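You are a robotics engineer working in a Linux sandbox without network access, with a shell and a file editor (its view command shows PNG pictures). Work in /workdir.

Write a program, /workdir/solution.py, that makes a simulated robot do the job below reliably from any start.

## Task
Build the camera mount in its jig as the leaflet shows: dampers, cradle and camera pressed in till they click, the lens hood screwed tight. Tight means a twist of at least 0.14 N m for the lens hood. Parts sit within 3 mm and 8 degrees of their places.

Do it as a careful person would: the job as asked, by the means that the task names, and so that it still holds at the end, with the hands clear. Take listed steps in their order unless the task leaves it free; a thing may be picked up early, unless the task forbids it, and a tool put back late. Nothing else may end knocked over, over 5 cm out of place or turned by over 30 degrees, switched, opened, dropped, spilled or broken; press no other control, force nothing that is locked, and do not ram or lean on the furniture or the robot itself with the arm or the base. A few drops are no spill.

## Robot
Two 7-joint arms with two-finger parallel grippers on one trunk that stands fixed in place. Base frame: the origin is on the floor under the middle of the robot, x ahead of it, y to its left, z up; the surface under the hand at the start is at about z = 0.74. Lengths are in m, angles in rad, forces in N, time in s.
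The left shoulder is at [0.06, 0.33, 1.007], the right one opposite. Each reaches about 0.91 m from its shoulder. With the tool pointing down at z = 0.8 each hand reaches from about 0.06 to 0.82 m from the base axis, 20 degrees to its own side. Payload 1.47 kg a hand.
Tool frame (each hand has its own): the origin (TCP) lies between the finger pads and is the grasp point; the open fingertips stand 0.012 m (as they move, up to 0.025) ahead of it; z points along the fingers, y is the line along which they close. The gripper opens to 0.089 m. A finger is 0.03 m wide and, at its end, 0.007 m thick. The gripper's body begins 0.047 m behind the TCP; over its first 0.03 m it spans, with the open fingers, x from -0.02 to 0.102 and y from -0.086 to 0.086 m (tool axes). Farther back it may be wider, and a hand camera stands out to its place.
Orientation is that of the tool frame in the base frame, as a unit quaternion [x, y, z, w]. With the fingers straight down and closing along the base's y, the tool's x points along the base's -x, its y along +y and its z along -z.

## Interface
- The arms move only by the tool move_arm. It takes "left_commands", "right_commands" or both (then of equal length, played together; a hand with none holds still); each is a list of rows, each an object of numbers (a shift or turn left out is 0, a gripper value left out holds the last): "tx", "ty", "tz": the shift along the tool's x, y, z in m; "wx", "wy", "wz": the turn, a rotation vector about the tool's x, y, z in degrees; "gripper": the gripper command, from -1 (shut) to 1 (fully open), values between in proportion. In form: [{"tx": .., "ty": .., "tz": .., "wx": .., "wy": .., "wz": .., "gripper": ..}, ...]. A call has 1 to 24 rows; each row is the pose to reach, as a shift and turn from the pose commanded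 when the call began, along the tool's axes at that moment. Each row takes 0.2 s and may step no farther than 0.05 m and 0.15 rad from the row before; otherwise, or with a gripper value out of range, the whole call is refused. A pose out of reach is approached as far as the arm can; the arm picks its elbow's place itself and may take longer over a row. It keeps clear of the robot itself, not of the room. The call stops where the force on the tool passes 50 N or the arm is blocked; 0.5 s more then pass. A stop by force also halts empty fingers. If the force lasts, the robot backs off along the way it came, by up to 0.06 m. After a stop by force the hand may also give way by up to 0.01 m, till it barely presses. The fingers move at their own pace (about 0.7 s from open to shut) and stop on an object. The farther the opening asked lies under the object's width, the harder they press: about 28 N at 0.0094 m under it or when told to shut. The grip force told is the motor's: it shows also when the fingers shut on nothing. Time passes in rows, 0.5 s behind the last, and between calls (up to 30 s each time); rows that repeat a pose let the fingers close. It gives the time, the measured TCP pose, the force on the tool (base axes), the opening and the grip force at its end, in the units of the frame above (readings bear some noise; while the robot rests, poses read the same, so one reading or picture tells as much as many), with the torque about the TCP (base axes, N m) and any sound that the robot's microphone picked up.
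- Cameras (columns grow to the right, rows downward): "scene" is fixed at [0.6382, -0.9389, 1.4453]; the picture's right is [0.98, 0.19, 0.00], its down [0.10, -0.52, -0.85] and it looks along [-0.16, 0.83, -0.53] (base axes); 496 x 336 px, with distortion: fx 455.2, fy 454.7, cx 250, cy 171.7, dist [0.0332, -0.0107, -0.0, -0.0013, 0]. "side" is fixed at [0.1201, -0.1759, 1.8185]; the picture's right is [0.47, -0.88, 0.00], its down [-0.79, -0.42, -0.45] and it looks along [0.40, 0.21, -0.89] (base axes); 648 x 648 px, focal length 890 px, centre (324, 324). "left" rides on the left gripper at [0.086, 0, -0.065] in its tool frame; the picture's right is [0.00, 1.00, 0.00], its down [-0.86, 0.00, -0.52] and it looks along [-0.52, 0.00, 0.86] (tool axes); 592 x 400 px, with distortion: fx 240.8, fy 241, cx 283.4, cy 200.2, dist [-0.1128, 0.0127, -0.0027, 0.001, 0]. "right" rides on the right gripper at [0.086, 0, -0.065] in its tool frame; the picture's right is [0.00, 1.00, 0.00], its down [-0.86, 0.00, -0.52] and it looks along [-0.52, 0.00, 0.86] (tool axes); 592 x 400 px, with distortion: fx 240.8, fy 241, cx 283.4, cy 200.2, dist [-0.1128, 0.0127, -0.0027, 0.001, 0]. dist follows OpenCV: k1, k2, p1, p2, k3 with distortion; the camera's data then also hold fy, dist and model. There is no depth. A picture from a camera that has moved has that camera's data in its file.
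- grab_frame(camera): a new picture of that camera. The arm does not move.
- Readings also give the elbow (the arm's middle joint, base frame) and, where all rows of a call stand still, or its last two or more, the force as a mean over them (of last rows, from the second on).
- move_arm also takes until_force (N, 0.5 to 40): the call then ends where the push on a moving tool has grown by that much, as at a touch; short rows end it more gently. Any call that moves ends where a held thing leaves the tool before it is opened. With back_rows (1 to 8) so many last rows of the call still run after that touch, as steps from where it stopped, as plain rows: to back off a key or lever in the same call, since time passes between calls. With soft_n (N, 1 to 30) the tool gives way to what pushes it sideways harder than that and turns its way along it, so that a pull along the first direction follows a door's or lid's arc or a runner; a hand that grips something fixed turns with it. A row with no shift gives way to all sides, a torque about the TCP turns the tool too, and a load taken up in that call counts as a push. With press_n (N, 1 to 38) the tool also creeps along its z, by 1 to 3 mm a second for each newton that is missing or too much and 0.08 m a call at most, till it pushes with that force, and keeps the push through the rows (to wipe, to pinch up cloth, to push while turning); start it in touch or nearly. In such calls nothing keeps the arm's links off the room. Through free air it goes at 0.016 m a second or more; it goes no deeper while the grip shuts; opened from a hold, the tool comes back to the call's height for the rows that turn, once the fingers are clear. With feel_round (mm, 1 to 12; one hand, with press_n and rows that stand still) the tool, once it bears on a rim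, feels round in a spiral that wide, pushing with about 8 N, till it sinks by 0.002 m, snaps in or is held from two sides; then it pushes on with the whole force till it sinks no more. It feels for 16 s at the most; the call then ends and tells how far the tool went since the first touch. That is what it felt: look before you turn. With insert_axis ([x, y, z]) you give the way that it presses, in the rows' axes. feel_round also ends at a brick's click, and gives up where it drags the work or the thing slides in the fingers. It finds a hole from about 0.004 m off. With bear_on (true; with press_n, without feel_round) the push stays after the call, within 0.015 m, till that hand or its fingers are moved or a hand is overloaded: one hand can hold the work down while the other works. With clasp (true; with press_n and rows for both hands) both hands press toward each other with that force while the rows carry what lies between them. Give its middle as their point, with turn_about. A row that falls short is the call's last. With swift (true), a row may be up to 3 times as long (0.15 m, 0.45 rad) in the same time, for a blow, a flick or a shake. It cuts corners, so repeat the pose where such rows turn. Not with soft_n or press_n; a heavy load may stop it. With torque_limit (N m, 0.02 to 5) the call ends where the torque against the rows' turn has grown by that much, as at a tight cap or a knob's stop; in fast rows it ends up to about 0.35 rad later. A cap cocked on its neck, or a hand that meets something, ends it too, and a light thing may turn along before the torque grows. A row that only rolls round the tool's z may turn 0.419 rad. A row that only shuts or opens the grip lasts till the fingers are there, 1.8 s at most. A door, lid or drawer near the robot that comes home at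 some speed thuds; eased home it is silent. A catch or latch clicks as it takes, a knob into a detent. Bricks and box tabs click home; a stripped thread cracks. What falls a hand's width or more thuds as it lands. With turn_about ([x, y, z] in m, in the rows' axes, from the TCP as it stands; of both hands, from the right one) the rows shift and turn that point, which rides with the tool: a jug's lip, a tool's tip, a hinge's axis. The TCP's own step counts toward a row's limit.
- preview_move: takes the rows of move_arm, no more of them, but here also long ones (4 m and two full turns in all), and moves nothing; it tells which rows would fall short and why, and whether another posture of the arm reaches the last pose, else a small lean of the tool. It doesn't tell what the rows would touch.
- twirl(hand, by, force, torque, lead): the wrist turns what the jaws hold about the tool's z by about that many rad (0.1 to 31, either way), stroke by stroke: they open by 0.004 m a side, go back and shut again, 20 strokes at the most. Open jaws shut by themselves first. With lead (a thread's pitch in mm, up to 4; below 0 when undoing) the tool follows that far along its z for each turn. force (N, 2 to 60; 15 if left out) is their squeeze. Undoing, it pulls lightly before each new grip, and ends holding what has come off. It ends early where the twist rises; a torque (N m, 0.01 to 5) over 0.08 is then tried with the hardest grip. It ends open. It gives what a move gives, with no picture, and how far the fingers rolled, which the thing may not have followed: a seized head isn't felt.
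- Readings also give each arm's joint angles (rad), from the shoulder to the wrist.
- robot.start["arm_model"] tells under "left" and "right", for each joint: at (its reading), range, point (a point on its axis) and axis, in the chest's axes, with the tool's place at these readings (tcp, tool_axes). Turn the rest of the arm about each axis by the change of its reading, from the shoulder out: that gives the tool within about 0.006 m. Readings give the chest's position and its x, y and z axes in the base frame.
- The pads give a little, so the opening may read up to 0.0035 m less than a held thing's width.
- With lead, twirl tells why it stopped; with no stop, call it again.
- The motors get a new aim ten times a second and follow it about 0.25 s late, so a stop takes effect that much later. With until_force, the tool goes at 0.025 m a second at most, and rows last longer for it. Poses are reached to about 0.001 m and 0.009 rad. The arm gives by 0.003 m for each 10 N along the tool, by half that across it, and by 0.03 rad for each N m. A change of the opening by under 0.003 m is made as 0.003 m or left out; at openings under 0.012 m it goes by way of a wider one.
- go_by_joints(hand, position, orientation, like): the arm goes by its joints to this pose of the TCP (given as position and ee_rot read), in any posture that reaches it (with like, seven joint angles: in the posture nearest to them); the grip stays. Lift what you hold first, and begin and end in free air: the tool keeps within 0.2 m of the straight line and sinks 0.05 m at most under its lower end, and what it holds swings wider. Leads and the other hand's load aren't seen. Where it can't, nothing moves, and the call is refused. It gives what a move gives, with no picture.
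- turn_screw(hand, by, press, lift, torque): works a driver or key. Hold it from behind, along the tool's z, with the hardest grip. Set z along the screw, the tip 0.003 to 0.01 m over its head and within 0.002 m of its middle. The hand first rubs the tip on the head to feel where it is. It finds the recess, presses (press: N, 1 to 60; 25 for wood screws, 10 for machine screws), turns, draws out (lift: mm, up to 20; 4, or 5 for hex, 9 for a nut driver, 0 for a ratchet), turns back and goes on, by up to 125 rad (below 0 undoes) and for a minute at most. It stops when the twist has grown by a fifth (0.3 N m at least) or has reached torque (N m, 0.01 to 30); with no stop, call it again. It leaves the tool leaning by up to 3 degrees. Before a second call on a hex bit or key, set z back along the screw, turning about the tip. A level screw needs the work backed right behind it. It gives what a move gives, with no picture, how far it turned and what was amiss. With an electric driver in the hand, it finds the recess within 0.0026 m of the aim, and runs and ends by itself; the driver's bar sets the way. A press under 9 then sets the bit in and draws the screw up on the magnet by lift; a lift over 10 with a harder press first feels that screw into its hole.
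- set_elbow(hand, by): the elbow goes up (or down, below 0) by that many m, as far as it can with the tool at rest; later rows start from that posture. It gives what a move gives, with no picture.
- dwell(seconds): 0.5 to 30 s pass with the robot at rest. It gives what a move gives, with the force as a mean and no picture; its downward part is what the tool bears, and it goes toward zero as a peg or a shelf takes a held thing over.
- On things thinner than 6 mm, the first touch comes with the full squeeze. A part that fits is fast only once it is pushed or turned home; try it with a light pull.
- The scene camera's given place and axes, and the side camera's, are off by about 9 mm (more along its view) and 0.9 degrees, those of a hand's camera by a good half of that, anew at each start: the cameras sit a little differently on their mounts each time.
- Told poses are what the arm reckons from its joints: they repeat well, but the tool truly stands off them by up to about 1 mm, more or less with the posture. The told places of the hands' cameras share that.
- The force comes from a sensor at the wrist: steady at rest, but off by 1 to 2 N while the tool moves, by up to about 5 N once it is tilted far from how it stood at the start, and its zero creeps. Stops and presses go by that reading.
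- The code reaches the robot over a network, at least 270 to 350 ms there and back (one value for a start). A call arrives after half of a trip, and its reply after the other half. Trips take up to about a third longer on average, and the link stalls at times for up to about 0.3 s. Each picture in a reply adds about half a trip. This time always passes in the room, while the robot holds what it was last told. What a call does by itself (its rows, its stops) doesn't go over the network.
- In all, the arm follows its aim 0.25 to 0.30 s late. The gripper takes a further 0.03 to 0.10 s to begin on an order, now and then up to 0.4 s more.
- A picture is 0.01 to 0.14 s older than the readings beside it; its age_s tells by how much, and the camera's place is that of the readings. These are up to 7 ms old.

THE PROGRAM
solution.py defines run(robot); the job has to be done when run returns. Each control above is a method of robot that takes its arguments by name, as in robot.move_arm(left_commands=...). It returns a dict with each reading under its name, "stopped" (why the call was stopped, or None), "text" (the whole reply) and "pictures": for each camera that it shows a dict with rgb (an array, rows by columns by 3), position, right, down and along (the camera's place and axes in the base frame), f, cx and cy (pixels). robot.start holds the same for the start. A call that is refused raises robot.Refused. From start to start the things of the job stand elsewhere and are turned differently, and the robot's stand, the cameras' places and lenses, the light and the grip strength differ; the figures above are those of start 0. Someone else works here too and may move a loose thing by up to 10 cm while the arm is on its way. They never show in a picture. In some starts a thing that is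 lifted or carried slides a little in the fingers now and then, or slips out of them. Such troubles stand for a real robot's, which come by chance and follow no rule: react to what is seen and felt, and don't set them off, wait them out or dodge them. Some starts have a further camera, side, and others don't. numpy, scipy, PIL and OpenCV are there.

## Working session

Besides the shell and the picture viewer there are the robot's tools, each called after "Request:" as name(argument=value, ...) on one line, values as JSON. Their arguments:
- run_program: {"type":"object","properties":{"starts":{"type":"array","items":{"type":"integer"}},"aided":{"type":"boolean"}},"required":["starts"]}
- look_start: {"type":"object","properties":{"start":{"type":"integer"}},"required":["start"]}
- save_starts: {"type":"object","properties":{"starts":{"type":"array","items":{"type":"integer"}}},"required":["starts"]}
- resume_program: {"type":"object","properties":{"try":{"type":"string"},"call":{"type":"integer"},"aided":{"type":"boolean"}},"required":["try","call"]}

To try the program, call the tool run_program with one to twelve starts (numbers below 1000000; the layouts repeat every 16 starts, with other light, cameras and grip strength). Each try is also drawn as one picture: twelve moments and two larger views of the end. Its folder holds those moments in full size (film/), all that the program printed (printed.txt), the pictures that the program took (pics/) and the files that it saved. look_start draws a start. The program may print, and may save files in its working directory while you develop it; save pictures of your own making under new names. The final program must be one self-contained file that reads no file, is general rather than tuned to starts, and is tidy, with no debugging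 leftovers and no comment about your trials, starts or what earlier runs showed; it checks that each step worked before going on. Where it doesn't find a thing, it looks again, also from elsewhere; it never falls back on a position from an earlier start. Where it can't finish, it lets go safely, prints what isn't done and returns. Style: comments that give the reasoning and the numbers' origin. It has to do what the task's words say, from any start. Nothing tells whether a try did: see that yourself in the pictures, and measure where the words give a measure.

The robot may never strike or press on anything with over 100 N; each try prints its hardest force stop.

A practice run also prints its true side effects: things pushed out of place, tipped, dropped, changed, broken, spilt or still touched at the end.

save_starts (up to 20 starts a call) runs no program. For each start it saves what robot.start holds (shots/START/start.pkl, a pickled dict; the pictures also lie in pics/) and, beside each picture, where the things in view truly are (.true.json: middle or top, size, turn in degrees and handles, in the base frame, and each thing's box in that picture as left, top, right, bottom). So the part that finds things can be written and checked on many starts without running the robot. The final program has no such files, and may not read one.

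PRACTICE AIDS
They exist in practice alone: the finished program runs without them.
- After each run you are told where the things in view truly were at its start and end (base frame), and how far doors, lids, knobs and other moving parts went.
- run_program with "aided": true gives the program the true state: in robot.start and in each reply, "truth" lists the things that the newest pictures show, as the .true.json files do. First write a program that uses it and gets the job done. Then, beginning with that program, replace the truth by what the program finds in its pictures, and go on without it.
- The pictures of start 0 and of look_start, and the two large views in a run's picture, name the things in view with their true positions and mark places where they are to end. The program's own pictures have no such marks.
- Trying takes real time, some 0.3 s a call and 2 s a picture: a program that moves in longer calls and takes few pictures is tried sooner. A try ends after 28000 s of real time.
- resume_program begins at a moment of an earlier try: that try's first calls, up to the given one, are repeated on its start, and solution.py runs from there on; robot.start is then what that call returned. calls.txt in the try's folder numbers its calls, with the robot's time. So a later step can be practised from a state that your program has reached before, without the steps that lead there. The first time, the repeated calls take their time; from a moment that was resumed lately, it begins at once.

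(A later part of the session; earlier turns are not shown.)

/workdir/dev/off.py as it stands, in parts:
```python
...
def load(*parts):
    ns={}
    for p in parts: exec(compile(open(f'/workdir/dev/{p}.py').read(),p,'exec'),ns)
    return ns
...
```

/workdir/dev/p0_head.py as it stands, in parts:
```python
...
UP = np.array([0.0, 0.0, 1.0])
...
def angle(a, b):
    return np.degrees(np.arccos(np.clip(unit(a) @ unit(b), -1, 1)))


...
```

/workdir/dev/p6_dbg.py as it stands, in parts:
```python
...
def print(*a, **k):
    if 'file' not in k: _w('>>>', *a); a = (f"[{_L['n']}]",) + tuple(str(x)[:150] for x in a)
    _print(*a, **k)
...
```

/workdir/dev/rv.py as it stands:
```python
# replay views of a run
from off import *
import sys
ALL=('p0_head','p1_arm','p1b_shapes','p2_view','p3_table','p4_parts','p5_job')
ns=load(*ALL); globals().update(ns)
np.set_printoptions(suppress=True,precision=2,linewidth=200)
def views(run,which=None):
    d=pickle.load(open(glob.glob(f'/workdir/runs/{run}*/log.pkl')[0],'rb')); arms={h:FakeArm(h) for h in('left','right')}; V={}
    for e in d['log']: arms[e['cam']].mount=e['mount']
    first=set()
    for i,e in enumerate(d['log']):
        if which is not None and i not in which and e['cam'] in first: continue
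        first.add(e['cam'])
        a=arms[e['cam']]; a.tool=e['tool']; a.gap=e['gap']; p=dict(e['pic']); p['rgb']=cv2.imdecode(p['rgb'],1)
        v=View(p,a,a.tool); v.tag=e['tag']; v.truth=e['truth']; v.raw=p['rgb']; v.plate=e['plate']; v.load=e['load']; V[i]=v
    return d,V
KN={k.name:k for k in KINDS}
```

Request:
run_program(starts=[0,1,2,3,4,5,7,8,10,11,12,14], aided=true)

```text
start 0: the program ran to its end; ended at 281 s after 166 calls; force stops 0; side effects: dm damper2 is still touched; picture: runs/019_start0/film.png
truly, at the start (base frame, m): rubber damper middle [0.655, 0.236, 0.76], turned 63.0 degrees; rubber damper middle [0.431, 0.067, 0.76], turned 152.0 degrees; rubber damper middle [0.742, 0.134, 0.76], turned 13.0 degrees; rubber damper middle [0.529, 0.206, 0.76], turned 10.0 degrees; camera cradle middle [0.561, -0.197, 0.747], turned -65.0 degrees; mapping camera middle [0.672, -0.07, 0.766], turned 32.0 degrees; lens hood middle [0.463, 0.139, 0.749], turned -135.0 degrees; damper holder middle [0.565, 0.295, 0.747], turned -90.0 degrees; hanger plate middle [0.58, 0.09, 0.764], turned -90.0 degrees; cradle rest middle [0.55, -0.1, 0.747], turned -90.0 degrees
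truly, at the end (base frame, m): rubber damper middle [0.599, 0.133, 0.778], turned 60.0 degrees; rubber damper middle [0.561, 0.133, 0.778], turned -175.0 degrees; rubber damper middle [0.592, 0.048, 0.803], turned 72.0 degrees; rubber damper middle [0.561, 0.047, 0.778], turned -3.0 degrees; camera cradle middle [0.561, -0.197, 0.747], turned -65.0 degrees; mapping camera middle [0.672, -0.07, 0.766], turned 32.0 degrees; lens hood middle [0.463, 0.139, 0.749], turned -135.0 degrees; hanger plate middle [0.58, 0.09, 0.764], turned -90.0 degrees; cradle rest middle [0.55, -0.1, 0.747], turned -90.0 degrees; damper holder middle [0.565, 0.295, 0.747], turned -90.0 degrees; mount leaflet middle [0.874, 0.148, 0.873], turned -88.0 degrees
[164] Setback: the left arm fell short of its goal
[166] py", line 279, in line |     raise Setback(f"the {self.name} arm fell short of its goal") | <run_path>.Setback: the left arm fell short of its goal | 
[166] sim 281 s, cpu 27 s, 46 views

start 1: the program ran to its end; ended at 623 s after 313 calls; force stops 0; side effects: none; picture: runs/019_start1/film.png
truly, at the start (base frame, m): rubber damper middle [0.668, 0.106, 0.76], turned 142.0 degrees; rubber damper middle [0.706, 0.193, 0.76], turned 47.0 degrees; rubber damper middle [0.367, 0.21, 0.76], turned -129.0 degrees; rubber damper middle [0.469, 0.148, 0.76], turned 90.0 degrees; camera cradle middle [0.411, -0.064, 0.747], turned 31.0 degrees; mapping camera middle [0.635, -0.043, 0.766], turned 118.0 degrees; lens hood middle [0.442, 0.082, 0.749], turned -61.0 degrees; damper holder middle [0.565, 0.295, 0.747], turned -90.0 degrees; hanger plate middle [0.58, 0.09, 0.764], turned -90.0 degrees; cradle rest middle [0.55, -0.1, 0.747], turned -90.0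 degrees
truly, at the end (base frame, m): rubber damper middle [0.561, 0.047, 0.778], turned 128.0 degrees; rubber damper middle [0.599, 0.133, 0.778], turned 94.0 degrees; rubber damper middle [0.561, 0.133, 0.778], turned -116.0 degrees; rubber damper middle [0.599, 0.047, 0.778], turned 97.0 degrees; camera cradle middle [0.58, 0.09, 0.792], turned 90.0 degrees; mapping camera middle [0.58, 0.09, 0.814], turned 90.0 degrees; lens hood middle [0.58, 0.09, 0.844], turned -47.0 degrees
[313] Done.
[313] sim 623 s, cpu 42 s, 78 views

start 2: the program ran to its end; ended at 24 s after 14 calls; force stops 0; side effects: none; picture: runs/019_start2/film.png
truly, at the start (base frame, m): rubber damper middle [0.716, 0.241, 0.76], turned 75.0 degrees; rubber damper middle [0.724, 0.305, 0.76], turned 10.0 degrees; rubber damper middle [0.457, 0.084, 0.76], turned -9.0 degrees; rubber damper middle [0.703, -0.071, 0.76], turned -146.0 degrees; camera cradle middle [0.617, -0.188, 0.76], turned -148.0 degrees; mapping camera middle [0.843, -0.16, 0.766], turned -70.0 degrees; lens hood middle [0.528, -0.048, 0.749], turned 111.0 degrees; damper holder middle [0.615, 0.245, 0.747], turned -90.0 degrees; cradle rest middle [0.6, -0.15, 0.747], turned -90.0 degrees; hanger plate middle [0.63, 0.04, 0.764], turned -90.0 degrees
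truly, at the end (base frame, m): rubber damper middle [0.716, 0.241, 0.76], turned 75.0 degrees; rubber damper middle [0.724, 0.305, 0.76], turned 10.0 degrees; rubber damper middle [0.457, 0.084, 0.76], turned -9.0 degrees; rubber damper middle [0.703, -0.071, 0.76], turned -146.0 degrees; camera cradle middle [0.617, -0.188, 0.76], turned -148.0 degrees; mapping camera middle [0.843, -0.16, 0.766], turned -70.0 degrees; lens hood middle [0.528, -0.048, 0.749], turned 111.0 degrees
[2] Setback: the left hand has no free way
[4] Setback: the left hand has no free way
[6] Setback: the left hand has no free way
[8] Setback: the left hand has no free way
[10] Setback: the left hand has no free way
[12] Setback: the left hand has no free way
[14] Not done.
[14] sim 24 s, cpu 1 s, 0 views

start 3: the program ran to its end; ended at 687 s after 333 calls; force stops 0; side effects: none; picture: runs/019_start3/film.png
truly, at the start (base frame, m): rubber damper middle [0.667, 0.042, 0.76], turned -12.0 degrees; rubber damper middle [0.701, -0.109, 0.76], turned 90.0 degrees; rubber damper middle [0.558, 0.197, 0.76], turned 61.0 degrees; rubber damper middle [0.467, -0.041, 0.76], turned -52.0 degrees; camera cradle middle [0.543, -0.256, 0.76], turned -158.0 degrees; mapping camera middle [0.695, -0.176, 0.766], turned 28.0 degrees; lens hood middle [0.676, -0.269, 0.749], turned 30.0 degrees; cradle rest middle [0.565, -0.287, 0.747], turned -85.0 degrees; hanger plate middle [0.58, -0.11, 0.764], turned -90.0 degrees; damper holder middle [0.565, 0.095, 0.747], turned -90.0 degrees
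truly, at the end (base frame, m): rubber damper middle [0.599, -0.067, 0.778], turned -7.0 degrees; rubber damper middle [0.561, -0.067, 0.778], turned 178.0 degrees; rubber damper middle [0.561, -0.153, 0.778], turned 80.0 degrees; rubber damper middle [0.599, -0.153, 0.778], turned -66.0 degrees; camera cradle middle [0.58, -0.11, 0.792], turned -90.0 degrees; mapping camera middle [0.58, -0.11, 0.814], turned 90.0 degrees; lens hood middle [0.58, -0.11, 0.844], turned 27.0 degrees
[199] Setback: no hand can get at the cradle
[204] Setback: no hand can get at the cradle
[333] Done.
[333] sim 686 s, cpu 44 s, 84 views

start 4: the program ran to its end; ended at 479 s after 282 calls; force stops 0; side effects: none; picture: runs/019_start4/film.png
truly, at the start (base frame, m): rubber damper middle [0.743, 0.3, 0.76], turned 115.0 degrees; rubber damper middle [0.44, 0.162, 0.76], turned 83.0 degrees; rubber damper middle [0.759, 0.397, 0.76], turned -15.0 degrees; rubber damper middle [0.524, 0.126, 0.76], turned -16.0 degrees; camera cradle middle [0.655, -0.262, 0.747], turned 99.0 degrees; mapping camera middle [0.801, -0.187, 0.766], turned 159.0 degrees; lens hood middle [0.728, 0.083, 0.749], turned 7.0 degrees; cradle rest middle [0.6, -0.1, 0.747], turned -90.0 degrees; hanger plate middle [0.63, 0.09, 0.764], turned -90.0 degrees
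truly, at the end (base frame, m): rubber damper middle [0.611, 0.133, 0.778], turned 95.0 degrees; rubber damper middle [0.649, 0.133, 0.778], turned 93.0 degrees; rubber damper middle [0.649, 0.047, 0.778], turned -16.0 degrees; rubber damper middle [0.611, 0.047, 0.778], turned -26.0 degrees; camera cradle middle [0.655, -0.262, 0.747], turned 99.0 degrees; mapping camera middle [0.801, -0.187, 0.766], turned 159.0 degrees; lens hood middle [0.728, 0.083, 0.749], turned 7.0 degrees
[162] Setback: the left arm was stopped in row 1 (left hand): the held thing left the tool; the commanded pose is now the measured one
[212] Setback: no loose cradle was where it had been seen
[229] Setback: no loose cradle was where it had been seen
[246] Setback: no loose cradle was where it had been seen
[263] Setback: no loose cradle was where it had been seen
[280] Setback: no loose cradle was where it had been seen
[282] Not done.
[282] sim 479 s, cpu 50 s, 82 views

start 5: the program ran to its end; ended at 724 s after 347 calls; force stops 0; side effects: none; picture: runs/019_start5/film.png
truly, at the start (base frame, m): rubber damper middle [0.734, -0.183, 0.76], turned 153.0 degrees; rubber damper middle [0.657, -0.18, 0.76], turned -96.0 degrees; rubber damper middle [0.707, 0.2, 0.76], turned 80.0 degrees; rubber damper middle [0.55, -0.184, 0.76], turned 9.0 degrees; camera cradle middle [0.497, 0.006, 0.747], turned 25.0 degrees; mapping camera middle [0.685, -0.252, 0.766], turned -40.0 degrees; lens hood middle [0.771, -0.003, 0.749], turned -31.0 degrees; cradle rest middle [0.6, -0.25, 0.747], turned -90.0 degrees; hanger plate middle [0.63, -0.06, 0.764], turned -90.0 degrees; damper holder middle [0.615, 0.145, 0.747], turned -90.0 degrees
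truly, at the end (base frame, m): rubber damper middle [0.649, -0.103, 0.778], turned 154.0 degrees; rubber damper middle [0.611, -0.017, 0.778], turned -80.0 degrees; rubber damper middle [0.649, -0.017, 0.778], turned 100.0 degrees; rubber damper middle [0.611, -0.103, 0.778], turned 8.0 degrees; camera cradle middle [0.63, -0.06, 0.792], turned 90.0 degrees; mapping camera middle [0.63, -0.06, 0.814], turned 90.0 degrees; lens hood middle [0.63, -0.06, 0.844], turned -33.0 degrees
[205] Setback: no loose cradle was where it had been seen
[347] Done.
[347] sim 724 s, cpu 48 s, 90 views

start 7: the program ran to its end; ended at 23 s after 14 calls; force stops 0; side effects: none; picture: runs/019_start7/film.png
truly, at the start (base frame, m): rubber damper middle [0.55, 0.105, 0.76], turned 72.0 degrees; rubber damper middle [0.508, 0.15, 0.76], turned 32.0 degrees; rubber damper middle [0.729, -0.101, 0.76], turned -68.0 degrees; rubber damper middle [0.56, 0.15, 0.76], turned -98.0 degrees; camera cradle middle [0.581, -0.157, 0.756], turned -36.0 degrees; mapping camera middle [0.777, -0.197, 0.766], turned -82.0 degrees; lens hood middle [0.675, 0.374, 0.749], turned -59.0 degrees; cradle rest middle [0.633, -0.195, 0.747], turned -106.0 degrees; hanger plate middle [0.68, 0.04, 0.764], turned -90.0 degrees
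truly, at the end (base frame, m): rubber damper middle [0.55, 0.105, 0.76], turned 72.0 degrees; rubber damper middle [0.508, 0.15, 0.76], turned 32.0 degrees; rubber damper middle [0.729, -0.101, 0.76], turned -68.0 degrees; rubber damper middle [0.56, 0.15, 0.76], turned -98.0 degrees; camera cradle middle [0.581, -0.157, 0.756], turned -36.0 degrees; mapping camera middle [0.777, -0.197, 0.766], turned -82.0 degrees; lens hood middle [0.675, 0.374, 0.749], turned -59.0 degrees
[2] Setback: the left hand has no free way
[4] Setback: the left hand has no free way
[6] Setback: the left hand has no free way
[8] Setback: the left hand has no free way
[10] Setback: the left hand has no free way
[12] Setback: the left hand has no free way
[14] Not done.
[14] sim 23 s, cpu 1 s, 0 views

start 8: the program ran to its end; ended at 796 s after 383 calls; force stops 0; side effects: none; picture: runs/019_start8/film.png
truly, at the start (base frame, m): rubber damper middle [0.736, -0.131, 0.76], turned 73.0 degrees; rubber damper middle [0.73, -0.195, 0.76], turned -127.0 degrees; rubber damper middle [0.725, -0.085, 0.76], turned 39.0 degrees; rubber damper middle [0.749, -0.026, 0.76], turned 48.0 degrees; camera cradle middle [0.45, -0.124, 0.747], turned -151.0 degrees; mapping camera middle [0.702, -0.36, 0.766], turned 149.0 degrees; lens hood middle [0.494, 0.102, 0.749], turned -147.0 degrees; damper holder middle [0.615, 0.095, 0.747], turned -90.0 degrees; cradle rest middle [0.6, -0.3, 0.747], turned -90.0 degrees; hanger plate middle [0.63, -0.11, 0.764], turned -90.0 degrees
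truly, at the end (base frame, m): rubber damper middle [0.611, -0.067, 0.778], turned 54.0 degrees; rubber damper middle [0.61, -0.153, 0.778], turned 166.0 degrees; rubber damper middle [0.648, -0.153, 0.778], turned 19.0 degrees; rubber damper middle [0.649, -0.067, 0.778], turned 45.0 degrees; camera cradle middle [0.63, -0.11, 0.792], turned -90.0 degrees; mapping camera middle [0.63, -0.11, 0.814], turned -90.0 degrees; lens hood middle [0.63, -0.11, 0.844], turned -175.0 degrees
[177] Setback: the damper is not seen in the fingers
[289] Setback: no hand can get at the camera
[383] Done.
[383] sim 796 s, cpu 50 s, 87 views

start 10: the program ran to its end; ended at 792 s after 379 calls; force stops 0; side effects: none; picture: runs/019_start10/film.png
truly, at the start (base frame, m): rubber damper middle [0.44, 0.231, 0.76], turned -40.0 degrees; rubber damper middle [0.471, 0.074, 0.76], turned -103.0 degrees; rubber damper middle [0.437, 0.008, 0.76], turned 154.0 degrees; rubber damper middle [0.483, -0.08, 0.76], turned -59.0 degrees; camera cradle middle [0.553, -0.224, 0.757], turned -142.0 degrees; mapping camera middle [0.674, -0.311, 0.766], turned 149.0 degrees; lens hood middle [0.696, 0.147, 0.749], turned -144.0 degrees; damper holder middle [0.565, 0.195, 0.747], turned -90.0 degrees; hanger plate middle [0.58, -0.01, 0.764], turned -90.0 degrees
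truly, at the end (base frame, m): rubber damper middle [0.599, -0.053, 0.778], turned -44.0 degrees; rubber damper middle [0.599, 0.033, 0.778], turned -88.0 degrees; rubber damper middle [0.561, 0.033, 0.778], turned 163.0 degrees; rubber damper middle [0.561, -0.053, 0.778], turned -51.0 degrees; camera cradle middle [0.58, -0.01, 0.792], turned -90.0 degrees; mapping camera middle [0.58, -0.01, 0.814], turned -90.0 degrees; lens hood middle [0.58, -0.01, 0.844], turned -163.0 degrees
[218] Setback: the right arm was stopped in row 6 (right hand): the held thing left the tool; the commanded pose is now the measured one
[230] Setback: no hand can get at the cradle
[276] Setback: the camera is not where it was
[379] Done.
[379] sim 792 s, cpu 53 s, 95 views

start 11: the program ran to its end; ended at 727 s after 360 calls; force stops 0; side effects: none; picture: runs/019_start11/film.png
truly, at the start (base frame, m): rubber damper middle [0.389, 0.09, 0.76], turned 135.0 degrees; rubber damper middle [0.692, 0.105, 0.76], turned -175.0 degrees; rubber damper middle [0.492, -0.065, 0.749], turned 79.0 degrees; rubber damper middle [0.744, -0.143, 0.76], turned -12.0 degrees; camera cradle middle [0.393, -0.169, 0.747], turned -82.0 degrees; mapping camera middle [0.693, -0.025, 0.766], turned 176.0 degrees; lens hood middle [0.408, -0.038, 0.749], turned -47.0 degrees; cradle rest middle [0.55, -0.25, 0.747], turned -90.0 degrees; damper holder middle [0.565, 0.145, 0.747], turned -90.0 degrees; hanger plate middle [0.58, -0.06, 0.764], turned -90.0 degrees
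truly, at the end (base frame, m): rubber damper middle [0.599, -0.103, 0.778], turned 167.0 degrees; rubber damper middle [0.561, -0.017, 0.778], turned -161.0 degrees; rubber damper middle [0.599, -0.017, 0.778], turned -74.0 degrees; rubber damper middle [0.561, -0.103, 0.778], turned -40.0 degrees; camera cradle middle [0.58, -0.06, 0.792], turned -90.0 degrees; mapping camera middle [0.58, -0.06, 0.814], turned -90.0 degrees; lens hood middle [0.58, -0.06, 0.844], turned -43.0 degrees
[219] Setback: no hand can get at the cradle
[302] Setback: the lens hood is not where it was
[360] Done.
[360] sim 727 s, cpu 51 s, 90 views

start 12: the program ran to its end; ended at 972 s after 472 calls; force stops 0; side effects: none; picture: runs/019_start12/film.png
truly, at the start (base frame, m): rubber damper middle [0.666, 0.096, 0.749], turned -119.0 degrees; rubber damper middle [0.491, 0.304, 0.76], turned 43.0 degrees; rubber damper middle [0.441, -0.038, 0.76], turned 40.0 degrees; rubber damper middle [0.723, 0.01, 0.76], turned 128.0 degrees; camera cradle middle [0.687, -0.24, 0.747], turned -3.0 degrees; mapping camera middle [0.675, -0.386, 0.766], turned 16.0 degrees; lens hood middle [0.485, 0.032, 0.749], turned -63.0 degrees; damper holder middle [0.601, 0.133, 0.747], turned -118.0 degrees; hanger plate middle [0.58, -0.06, 0.764], turned -90.0 degrees
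truly, at the end (base frame, m): rubber damper middle [0.599, -0.103, 0.778], turned -107.0 degrees; rubber damper middle [0.561, -0.103, 0.778], turned 2.0 degrees; rubber damper middle [0.599, -0.017, 0.778], turned 38.0 degrees; rubber damper middle [0.561, -0.017, 0.778], turned 145.0 degrees; camera cradle middle [0.58, -0.06, 0.792], turned 90.0 degrees; mapping camera middle [0.58, -0.06, 0.814], turned 90.0 degrees; lens hood middle [0.58, -0.06, 0.844], turned -85.0 degrees
[168] Setback: the damper is not where it was
[237] Setback: no loose damper was where it had been seen
[346] Setback: the right arm was stopped in row 5 (right hand): the held thing left the tool; the commanded pose is now the measured one
[371] Setback: no loose camera was where it had been seen
[472] Done.
[472] sim 972 s, cpu 65 s, 118 views

start 14: the program ran to its end; ended at 24 s after 14 calls; force stops 0; side effects: none; picture: runs/019_start14/film.png
truly, at the start (base frame, m): rubber damper middle [0.687, 0.363, 0.76], turned -121.0 degrees; rubber damper middle [0.511, 0.282, 0.76], turned 165.0 degrees; rubber damper middle [0.404, 0.205, 0.749], turned 179.0 degrees; rubber damper middle [0.567, 0.315, 0.76], turned -29.0 degrees; camera cradle middle [0.685, -0.226, 0.747], turned 3.0 degrees; mapping camera middle [0.688, 0.123, 0.766], turned -113.0 degrees; lens hood middle [0.631, -0.089, 0.749], turned -7.0 degrees; cradle rest middle [0.55, -0.15, 0.747], turned -90.0 degrees; damper holder middle [0.43, 0.127, 0.747], turned -87.0 degrees; hanger plate middle [0.58, 0.04, 0.764], turned -90.0 degrees
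truly, at the end (base frame, m): rubber damper middle [0.687, 0.363, 0.76], turned -121.0 degrees; rubber damper middle [0.511, 0.282, 0.76], turned 165.0 degrees; rubber damper middle [0.404, 0.205, 0.749], turned 179.0 degrees; rubber damper middle [0.567, 0.315, 0.76], turned -29.0 degrees; camera cradle middle [0.685, -0.226, 0.747], turned 3.0 degrees; mapping camera middle [0.688, 0.123, 0.766], turned -113.0 degrees; lens hood middle [0.631, -0.089, 0.749], turned -7.0 degrees
[2] Setback: the left hand has no free way
[4] Setback: the left hand has no free way
[6] Setback: the left hand has no free way
[8] Setback: the left hand has no free way
[10] Setback: the left hand has no free way
[12] Setback: the left hand has no free way
[14] Not done.
[14] sim 24 s, cpu 1 s, 0 views
```

```bash
cd /workdir; cat > tr.sh <<'E'
#!/bin/bash
# tr.sh RUN FROM TO [all]
awk -v a=$2 -v b=$3 '{n=substr($0,2,4)+0} n>=a&&n<=b' runs/$1/trace.txt | { if [ "$4" = all ]; then cat; else grep -v '   \. '; fi; } | sed 's/<mount//; s/<insert//; s/look_from<//; s/STOP stopped in row/STOP/; s/^\[ *\([0-9]*\) *[0-9.]*\]/\1/; s/  */ /g; s/\[ /[/g' | cut -c1-${W:-175}
E
chmod +x tr.sh; ./tr.sh 019_start0 155 166 all; echo; ./tr.sh 019_start2 0 2 all; python3 -c "
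import pickle,numpy as np
for s in (2,7,14,1,3,4):
    d=pickle.load(open(f'shots/{s}/start.pkl','rb')); print(s,d['left_position'],d['left_joint angles'],d['right_position'],d['right_joint angles'])"; echo; ./tr.sh 019_start4 150 176 all
```

```text
155 . l nudge<feel<close_in<pick p[740.1 136.8 794.9] F[0.1 0.3 0.2] Tz0.01 g23.5 q3 -0.23 q7 -0.94 
156 view 43 sight<close_in<pick
156 fit sight share 1.00 moved [0.3 -0.6 -0. ] turn [-0. -0. -0.] damper at [742.4 133.7 761.1] tilt 0.0 ERR [0.4 -0.3 1.1] truetilt 0
157 . l grip<seize<pick p[740.1 136.8 795.1] F[0.1 0.2 0.3] Tz0.01 g6.7 q3 -0.23 q7 -0.94 
157 INSERT
158 . l line<travel p[740. 138.1 855.3] F[-0.1 0.5 -0.2] Tz0.01 g6.7 q3 -0.23 q7 -0.91 
159 . l line<travel p[594.7 46.5 856.6] F[-0.2 0.4 -0.1] Tz0.0 g6.7 q3 -0.57 q7 0.34 
160 . l line<travel p[594.2 45.8 850.8] F[0. 0.2 -0.1] Tz0.01 g6.7 q3 -0.56 q7 0.34 
161 view 44 see_load
161 fit see_load share 0.88 moved [-0.6 0.2 1.1] turn [0.1 -2. -0. ] damper at [598.6 46.2 818.3] tilt 2.2 ERR [0.6 0.2 2.3] truetilt 1
161 fit remeasure share 0.94 moved [0.1 0.3 0. ] turn [-0. -0. -0.1] plate at [579.9 90. 766.3] tilt 0.0 ERR [-0.1 0. 0.3] truetilt 0 yaw 0.2
162 . l line p[597.2 47.1 824.7] F[-0.2 0.4 0.1] Tz0.0 g7.3 q3 -0.52 q7 0.30 
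163 view 45 see_load
163 fit see_load share 0.64 moved [0.7 0.2 -0.5] turn [0. -0.1 0. ] damper at [600. 47.1 791.5] tilt 0.1 ERR [1. 0.1 1.5] truetilt 2
163 fit see_load share 0.83 moved [4.3 -0. 11.6] turn [0. -9.6 0. ] damper at [603.7 46.9 803.5] tilt 9.6 ERR [4.7 -0.1 13.5] truetilt 2
163 fit remeasure share 0.69 moved [-0.3 0.8 -0. ] turn [-0. -0. 0.4] plate at [579.6 90.9 766.3] tilt 0.0 ERR [-0.4 0.9 0.3] truetilt 0 yaw 0.6
164 . l line<settle p[598.8 47.4 820.9] F[2.5 0.4 7.6] Tz0.01 g7.3 q3 -0.47 q7 0.27 
164 >>> Setback: the left arm fell short of its goal
165 . l free_hands p[597.8 47.6 820.7] F[2.4 0.7 7.7] Tz0.01 g7.3 q3 -0.47 q7 0.27 
165 SETDOWN left damper grasp 1 fit cost 3.4 roll -6 lean 10 [490. -20. 760.3]
166 . l line<travel<set_down<free_hands p[594.9 48.1 837.9] F[-0.1 0.2 0.4] Tz0.0 g7.3 q3 -0.47 q7 0.28 
166 >>> py", line 279, in line | raise Setback(f"the {self.name} arm fell short of its goal") | <run_path>.Setback: the left arm fell short of its goal | 
166 Traceback (most recent call last):
166 >>> sim 281 s, cpu 27 s, 46 views

1 . r by_joints<park<use<survey<get_bearings p[420.1 -659.6 1079.7] F[0.1 0. 0. ] Tz0.01 g88.8 q3 -0.24 q7 -0.05 
2 . l grip<survey<get_bearings p[473.9 253.7 1023. ] F[0.1 0.1 -0.1] Tz0.0 g88.8 q3 -0.99 q7 -2.68 
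2 >>> Setback: the left hand has no free way
2 [0.4739, 0.2537, 1.023] [1.326, -0.389, -0.986, 2.073, -0.333, 1.304, -2.676] [0.43, -0.1716, 1.055] [1.471, -0.449, -0.869, 2.046, -0.344, 1.407, -2.429]
7 [0.3885, 0.252, 1.1035] [0.6, -0.489, -0.271, 2.093, -0.126, 1.524, -2.775] [0.4364, -0.1548, 1.054] [1.503, -0.384, -0.895, 2.011, -0.304, 1.386, -2.44]
14 [0.4404, 0.2785, 1.0128] [1.293, -0.602, -0.934, 2.203, -0.485, 1.354, -2.574] [0.4443, -0.13, 1.0224] [0.941, -0.166, -0.429, 2.044, -0.072, 1.25, -2.599]
1 [0.4039, 0.2259, 1.0348] [1.429, -0.703, -0.848, 2.211, -0.51, 1.459, -2.361] [0.386, -0.0695, 1.0626] [0.646, -0.209, 0.024, 1.99, 0.005, 1.361, -2.47]
3 [0.3771, 0.1041, 1.085] [0.892, -0.309, -0.227, 2.009, -0.07, 1.435, -2.457] [0.4393, -0.2575, 1.0024] [1.487, -0.709, -1.021, 2.208, -0.599, 1.391, -2.426]
4 [0.3022, 0.6485, 1.063] [-0.588, -0.281, -0.286, 2.042, -0.08, 1.37, 2.292] [0.458, -0.069, 1.0101] [0.487, -0.005, 0.093, 1.922, 0.0, 1.223, -2.56]

150 view 40 peek<find
151 . l line<travel<peek<find p[703.2 446.5 854.9] F[0.3 -0.4 0.2] Tz-0.01 g88.8 q3 -0.58 q7 -0.40 
152 view 41 peek<find
152 FOUND damper at [759. 396.8 761.1] tilt 0.0 ERR [-0. -0.2 1.1] truetilt 0
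152 PICK left damper grasp 0 fit cost 5.2 roll -1 lean 0
153 . l line<travel<close_in<pick p[759.7 396.8 832.3] F[-0.1 -0.2 0.1] Tz0.0 g88.8 q3 -0.50 q7 -0.19 
154 . l grip<close_in<pick p[759.6 396.7 832.3] F[0.2 -0.3 0. ] Tz0.0 g23.7 q3 -0.50 q7 -0.19 
155 view 42 sight<close_in<pick
155 fit sight share 1.00 moved [0.2 0.4 -0. ] turn [0. 0. -0.4] damper at [759.1 397.2 761.1] tilt 0.0 ERR [0.1 0.2 1.1] truetilt 0
156 . l line<settle<close_in<pick p[758.1 397.4 828.3] F[0.2 -0.4 0.1] Tz-0.01 g23.7 q3 -0.50 q7 -0.20 
157 . l line<settle<close_in<pick p[759.7 397.5 827.2] F[0.2 0. 0.1] Tz-0.01 g23.7 q3 -0.50 q7 -0.20 
158 . l nudge<feel<close_in<pick p[759.8 397.3 793.9] F[0.2 -0.3 0. ] Tz0.0 g23.7 q3 -0.48 q7 -0.21 
159 view 43 sight<close_in<pick
159 fit sight share 1.00 moved [0.6 -0.2 -0.1] turn [-0. 0. -0.1] damper at [759.7 397.1 761.1] tilt 0.0 ERR [0.7 0.1 1.1] truetilt 0
160 . l grip<seize<pick p[759.8 397.3 793.9] F[0.2 -0.3 0.1] Tz-0.01 g6.9 q3 -0.48 q7 -0.21 
160 INSERT
161 . l line<travel p[759.4 396.6 855.6] F[0.1 0.1 0.2] Tz0.0 g0.0 q3 -0.48 q7 -0.18 
162 . l line<travel p[758.5 393.5 855.6] F[0.1 -0.2 -0.1] Tz-0.01 g0.0 q3 -0.48 q7 -0.18 STOP 1 (left hand): the held thing left the tool; the commanded pose is now the measur
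162 >>> Setback: the left arm was stopped in row 1 (left hand): the held thing left the tool; the commanded pose is now the measured one
163 . l free_hands p[758.5 393.5 855.6] F[0.2 -0.3 -0. ] Tz0.0 g0.0 q3 -0.48 q7 -0.18 
164 . l grip<let_go<free_hands p[758.5 393.5 855.6] F[0.2 -0.3 -0.1] Tz0.0 g24.0 q3 -0.48 q7 -0.18 
165 . l line<travel<peek<find p[687.2 355.2 846.3] F[-0.2 0.2 -0.4] Tz-0.03 g24.0 q3 -0.39 q7 -0.79 
166 . l grip<peek<find p[687.4 355.3 846.7] F[0.1 -0.2 0.1] Tz-0.02 g88.8 q3 -0.39 q7 -0.79 
167 . l line<travel<peek<find p[688.1 356.5 846.1] F[0.1 -0.5 0.1] Tz-0.01 g88.8 q3 -0.39 q7 -0.79 
168 view 44 peek<find
169 . l line<travel<peek<find p[737.7 464.7 848.1] F[0.1 -0.4 0.3] Tz-0.02 g88.8 q3 -0.36 q7 -0.92 
170 view 45 peek<find
170 FOUND damper at [756.7 397. 761.4] tilt 0.0 ERR [-0.3 0. 1.4] truetilt 0
170 PICK left damper grasp 0 fit cost 5.0 roll -1 lean 0
171 . l line<travel<close_in<pick p[756.4 397.7 831.6] F[0.3 -0.1 0.2] Tz0.0 g88.8 q3 -0.46 q7 -0.17 
172 . l grip<close_in<pick p[756.3 397.7 831.6] F[0.2 -0.2 0.1] Tz-0.01 g23.7 q3 -0.46 q7 -0.17 
173 view 46 sight<close_in<pick
173 fit sight share 1.00 moved [0.5 0.3 -0. ] turn [0. 0. 0.5] damper at [757.1 397.3 761.3] tilt 0.0 ERR [0.1 0.3 1.3] truetilt 0
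174 . l line<settle<close_in<pick p[757.3 397.1 827.1] F[0.3 -0.3 0. ] Tz-0.02 g23.7 q3 -0.46 q7 -0.16 
175 . l nudge<feel<close_in<pick p[757.4 396.9 794.5] F[0.3 -0.3 0.1] Tz0.0 g23.7 q3 -0.45 q7 -0.16 
176 view 47 sight<close_in<pick
176 fit sight share 0.98 moved [0.2 -0.1 -0.1] turn [0. 0. -0.1] damper at [757.3 397.2 761.3] tilt 0.0 ERR [0.3 0.2 1.3] truetilt 0
```

```bash
cd /workdir; ./tr.sh 019_start8 168 178 all; echo; ./tr.sh 019_start10 212 232 all; echo;  ./tr.sh 019_start12 340 372 | grep -v view; grep -h "fit see_load" runs/019*/trace.txt | awk '{print}' | python3 -c "
import sys,re,numpy as np
R={}
for l in sys.stdin:
    m=re.search(r'share ([\d.]+) moved \[(.*?)\] turn \[(.*?)\] (.*?) at .*? tilt ([\d.]+) ERR \[(.*?)\] truetilt (\d+)',l)
    if m: R.setdefault(m[4],[]).append([float(m[1])]+list(map(float,m[2].split()))+list(map(float,m[6].split()))+[float(m[5]),float(m[7])])
np.set_printoptions(precision=1,suppress=True,linewidth=200)
for k,v in R.items():
    v=np.array(v); print(k,len(v),'share',np.percentile(v[:,0],[0,10,50])*100,'err med',np.median(v[:,4:7],0),'sd',v[:,4:7].std(0)); print(v[(np.abs(v[:,4:7]-np.median(v[:,4:7],0)).max(1)>1.8)|(np.abs(v[:,1:4]).max(1)>1.5)])
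"
```

```text
168 . r line<settle<close_in<pick p[743.1 -30.5 830.5] F[0.2 -0.1 0.2] Tz0.01 g23.5 q3 0.43 q7 -0.12 
169 . r line<settle<close_in<pick p[743.8 -31.7 830.7] F[0.8 -0.2 0.3] Tz0.02 g23.5 q3 0.44 q7 -0.13 
170 . r nudge<feel<close_in<pick p[743.8 -32.2 795. ] F[-0.1 -0.2 0.1] Tz0.0 g23.5 q3 0.42 q7 -0.13 
171 view 45 sight<close_in<pick
171 fit sight share 1.00 moved [-0.2 0.4 -0. ] turn [-0. 0. 0.1] damper at [749.8 -25.4 761.3] tilt 0.0 ERR [0.8 0.6 1.3] truetilt 0
172 . r line<settle<close_in<pick p[743.2 -30.1 795.1] F[-0.2 -0.6 -0.1] Tz0.01 g23.5 q3 0.41 q7 -0.12 
173 . r grip<seize<pick p[743.1 -29.7 795.2] F[-0.1 -0.6 -0. ] Tz0.02 g7.3 q3 0.41 q7 -0.12 
173 INSERT
174 . r line<travel p[743.3 -30. 856.1] F[0.3 -0.3 -0.1] Tz0.01 g7.3 q3 0.44 q7 -0.13 
175 . r line<travel p[641.5 -67. 856.7] F[0.3 -0.4 0. ] Tz0.01 g7.3 q3 0.14 q7 0.75 
176 . r line<travel p[640.5 -66.5 850.9] F[0.5 -0.2 -0.2] Tz0.0 g7.3 q3 0.14 q7 0.76 
177 view 46 see_load
177 fit see_load share 0.50 moved [-1.4 -0.2 0.5] turn [-0. 0.1 -0. ] damper at [649.2 -65.9 818.2] tilt 0.3 ERR [2.2 1.1 2.2] truetilt 3
177 fit see_load share 0.00 moved [0. 0. 0.] turn [0. 0. 0.] damper at [650.6 -65.6 817.6] tilt 0.3 ERR [3.6 1.4 1.6] truetilt 3
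177 >>> Setback: the damper is not seen in the fingers
178 . r free_hands p[640.6 -66.4 851.2] F[0.5 -0.2 -0.3] Tz0.01 g7.3 q3 0.14 q7 0.76 
178 SETDOWN right damper grasp 3 fit cost 4.8 roll 38 lean 20 [490. 0. 760.3]

212 . r line<settle<close_in<pick p[554.4 -228.1 827.2] F[-0.4 -0.6 0.7] Tz-0.01 g58.0 q3 0.33 q7 -0.57 
213 . r nudge<feel<close_in<pick p[552.5 -226.5 778.2] F[-0.4 -0.5 0.7] Tz0.0 g58.0 q3 0.30 q7 -0.56 
214 view 57 sight<close_in<pick
214 fit sight share 1.00 moved [-0. 0.1 -0.2] turn [0. -0. 0.1] cradle at [553.3 -222.5 757. ] tilt 9.1 ERR [0.3 1.5 0. ] truetilt 10 yaw -0.1
215 . r line<settle<close_in<pick p[552. -225.1 778.5] F[-0.2 -0.4 0.6] Tz0.0 g58.0 q3 0.30 q7 -0.55 
216 . r grip<seize<pick p[551.9 -225.2 778.7] F[-0.6 -0.6 0.7] Tz0.0 g45.2 q3 0.30 q7 -0.55 
216 INSERT
217 . r line<travel p[551.2 -224.8 839.8] F[-0.7 -0.7 -0.3] Tz-0.01 g45.2 q3 0.33 q7 -0.56 
218 . r line<travel p[568.9 -96.7 850.7] F[-0.4 -0.8 0.4] Tz-0.01 g0.0 q3 0.45 q7 -0.68 STOP 6 (right hand): the held thing left the tool; the commanded pose is now the measur
218 >>> Setback: the right arm was stopped in row 6 (right hand): the held thing left the tool; the commanded pose is now the measured one
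219 . r free_hands p[568.9 -96.7 850.7] F[-0.5 -0.7 0.4] Tz-0.01 g0.0 q3 0.45 q7 -0.68 
220 . r grip<let_go<free_hands p[568.9 -96.7 850.7] F[-0.4 -0.7 0.4] Tz-0.01 g58.4 q3 0.45 q7 -0.68 
221 . r line<travel<peek<find p[512.4 -148.8 852.1] F[-0.3 -0.5 0.3] Tz0.01 g58.4 q3 0.23 q7 0.70 
222 . r grip<peek<find p[512.5 -148.7 852.3] F[-0.4 -0.5 0.3] Tz0.01 g88.8 q3 0.23 q7 0.69 
223 . r line<travel<peek<find p[512.5 -148.7 852.3] F[-0.5 -0.5 0.2] Tz0.01 g88.8 q3 0.23 q7 0.69 
224 view 58 peek<find
225 . r line<travel<peek<find p[524.4 -28.1 851.7] F[-0.3 -0.9 0.5] Tz0.02 g88.8 q3 0.27 q7 0.97 
226 view 59 peek<find
227 . r line<travel<peek<find p[506.4 -188.2 854.3] F[-0.3 -0.6 0.5] Tz0.01 g88.8 q3 0.18 q7 0.67 
228 view 60 peek<find
229 . r line<travel<peek<find p[526. -68.5 853.4] F[-0.2 -0.5 0.2] Tz0.01 g88.8 q3 0.24 q7 0.96 
230 view 61 peek<find
230 FOUND cradle at [566. -139.9 761.5] tilt 0.0 ERR [1. 1.1 1.5] truetilt 0 yaw -0.0
230 >>> Setback: no hand can get at the cradle
231 . r free_hands p[526.2 -68.6 853.2] F[-0.3 -0.8 0.3] Tz0.02 g88.8 q3 0.24 q7 0.96 
232 . r line<travel<peek<find p[576.6 -215.8 858.9] F[-0.3 -0.4 0.8] Tz-0.01 g88.8 q3 0.42 q7 -0.75 

343 fit sight share 0.60 moved [-0.3 -0.5 -0.1] turn [0. 0. -0.1] camera at [674.9 -386.8 766.5] tilt 0.0 ERR [-0.1 -0.8 0.5] truetilt 0 yaw -0.5
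344 INSERT
346 >>> Setback: the right arm was stopped in row 5 (right hand): the held thing left the tool; the commanded pose is now the measured one
371 STOCK level 740.1 {'damper': [], 'cradle': [], 'camera': [[655.0, -311.0, 782.0], [603.0, -58.0, 796.0]], 'lens hood': [[485.0, 33.0, 757.0]]}
371 >>> Setback: no loose camera was where it had been seen
damper 76 share [ 0. 70. 85.] err med [0.9 0.1 1.4] sd [1.  0.7 1.6]
[[ 0.8  4.3 -0.  11.6  4.7 -0.1 13.5  9.6  2. ]
 [ 0.7 -1.6 -1.3 -2.8  0.7  0.5 -1.6  4.5  2. ]
 [ 0.7  0.1 -0.1 -0.   0.9  0.7 -1.   0.3  4. ]
 [ 1.  -0.3  0.2  0.2  2.7  0.7  1.6  0.7  1. ]
 [ 0.8  0.3  0.   0.   2.7  0.6  1.9  0.6  1. ]
 [ 0.   0.   0.   0.   3.6  1.4  1.6  0.3  3. ]
 [ 0.8  0.5 -0.  -0.3  3.2  1.1  2.9  0.8  0. ]
 [ 0.8  0.2 -0.  -0.2  3.9  0.3  3.5  0.9  1. ]]
cradle 14 share [ 99.  99. 100.] err med [0.1 0.2 0.4] sd [0.7 0.7 0.5]
[]
camera 14 share [69.  71.9 80.5] err med [0.2 0.  0.9] sd [0.6 0.9 0.6]
[]
lens hood 14 share [85.  85.6 98.5] err med [ 0.1  0.4 -0.2] sd [0.6 1.2 0.6]
[[ 1.   0.2  0.4 -0.2  1.5  2.3 -1.1  0.2  0. ]
 [ 0.9 -0.   0.  -0.3  0.7  2.8 -1.3  0.3  0. ]
 [ 1.   1.8  0.6 -1.2 -0.5  0.8 -0.7  0.   1. ]]
```

```bash
cd /workdir/dev; cat > inhand.py <<'E'
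import sys,pickle,glob,numpy as np
from rv import *
TN={"damper": "rubber damper", "cradle": "camera cradle", "camera": "mapping camera", "lens hood": "lens hood"}
thr=float(sys.argv[2]) if len(sys.argv)>2 else 0
for f in sorted(glob.glob(f'/workdir/runs/{sys.argv[1]}*/log.pkl')):
    d=pickle.load(open(f,'rb')); out=[]; prev=None
    for i,e in enumerate(d['log']):
        if e['load'] and e['truth']:
            name,place=e['load']
            if not d['log'][i-1]['load']: nominal=place
            P=e['tool']@nominal
            T=[t for t in e['truth'] if t['name']==TN[name]]
            if not T: continue
            t=min(T,key=lambda t:np.linalg.norm(t['centre']-P[:3,3]))
            err=e['tool'][:3,:3].T@(t['centre']-P[:3,3]+(UP*.0008 if name=='damper' else 0))*1e3
            if np.abs(err).max()>=thr: out.append(f"{i}{e['cam'][0]} {name[:3]} {np.round(err,1)} t{t['tilt']}/{angle(P[:3,2],UP):.0f} p{angle(nominal[:3,2],-UP):.0f}".replace('  ',' '))
    if out: print(f.split('/')[-2],'; '.join(out))
E
python3 inhand.py 019 1.5
```

```text
019_start1 36l dam [ 0.4 1.7 -0.7] t1/0 p0; 64l cam [ 1.6 -0.2 -0.3] t0/0 p0; 72l len [ 1.5 1.3 -0.5] t0/0 p0
019_start10 30r dam [-1.8 1.7 0. ] t2/0 p0; 31r dam [-1.7 1.5 -0.5] t2/1 p0; 66r cra [-2.4 -0.  0.8] t0/0 p0; 67r cra [-2.6 0.1 0.4] t1/0 p0; 79r cam [-2.1 -0.1 0.4] t1/0 p0; 80r cam [-1.7 0.8 0.3] t1/1 p0; 89l len [ 2.1 0.1 -1.4] t0/0 p12; 90l len [ 2.2 -0.8 -1.3] t0/0 p12
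019_start11 40r dam [-2. -1.3 0.7] t0/0 p10
019_start3 22r dam [-2.3 -0.8 0.2] t1/0 p0; 23r dam [-2.4 -1.1 0.7] t2/1 p0; 30r dam [-1.8 -1.3 1.1] t2/0 p0; 31r dam [-2. -0.9 1. ] t2/1 p0; 48l dam [-2.1 -0.3 1.3] t0/0 p0; 49l dam [-2.5 -0.  1.1] t1/1 p0; 62r cra [-2.3 -1.3 1.8] t0/0 p8; 63r cra [-2.3 -1.1 1.4] t0/0 p8; 70r cam [-0.1 -1.  1.6] t0/0 p0; 71r cam [-0.7 -1.1 2. ] t1/1 p0
019_start4 29l dam [-1.9 0.1 0.7] t1/1 p0; 48l dam [-1.3 0.1 1.7] t0/0 p0; 49l dam [-1.3 -0.1 2.1] t1/1 p0
019_start5 22r dam [-1.2 -2.3 -0. ] t1/0 p0; 23r dam [-1.4 -1.6 -0.3] t1/1 p0; 30r dam [-1.7 -2.  0. ] t2/0 p0; 31r dam [-2.1 -1.7 0.6] t2/1 p0; 38r dam [-2.2 -1.8 2. ] t2/0 p0; 39r dam [-2.4 -1.5 1.7] t1/0 p0
019_start8 22r dam [-3.3 1.3 -0.1] t1/0 p10; 23r dam [-3.2 0.3 -0.1] t1/0 p10; 30r dam [-2.9 0.4 -0. ] t2/0 p10; 31r dam [-3.1 0.6 0.5] t4/4 p10; 38r dam [-3.  0.5 0.5] t1/1 p0; 39r dam [-2.7 0.3 0.8] t1/1 p0; 46r dam [-3.7 1.3 -0.4] t3/0 p20; 51r dam [-2.7 1.2 2.4] t0/0 p0; 52r dam [-3.3 0.3 3.1] t1/1 p0; 59r cra [-2.1 -0.2 0.9] t0/0 p0; 60r cra [-1.5 0.3 0.9] t0/0 p0; 81r len [2.2 0.8 0.5] t1/0 p0; 82r len [ 2.7 0.1 -0.1] t1/0 p0
```

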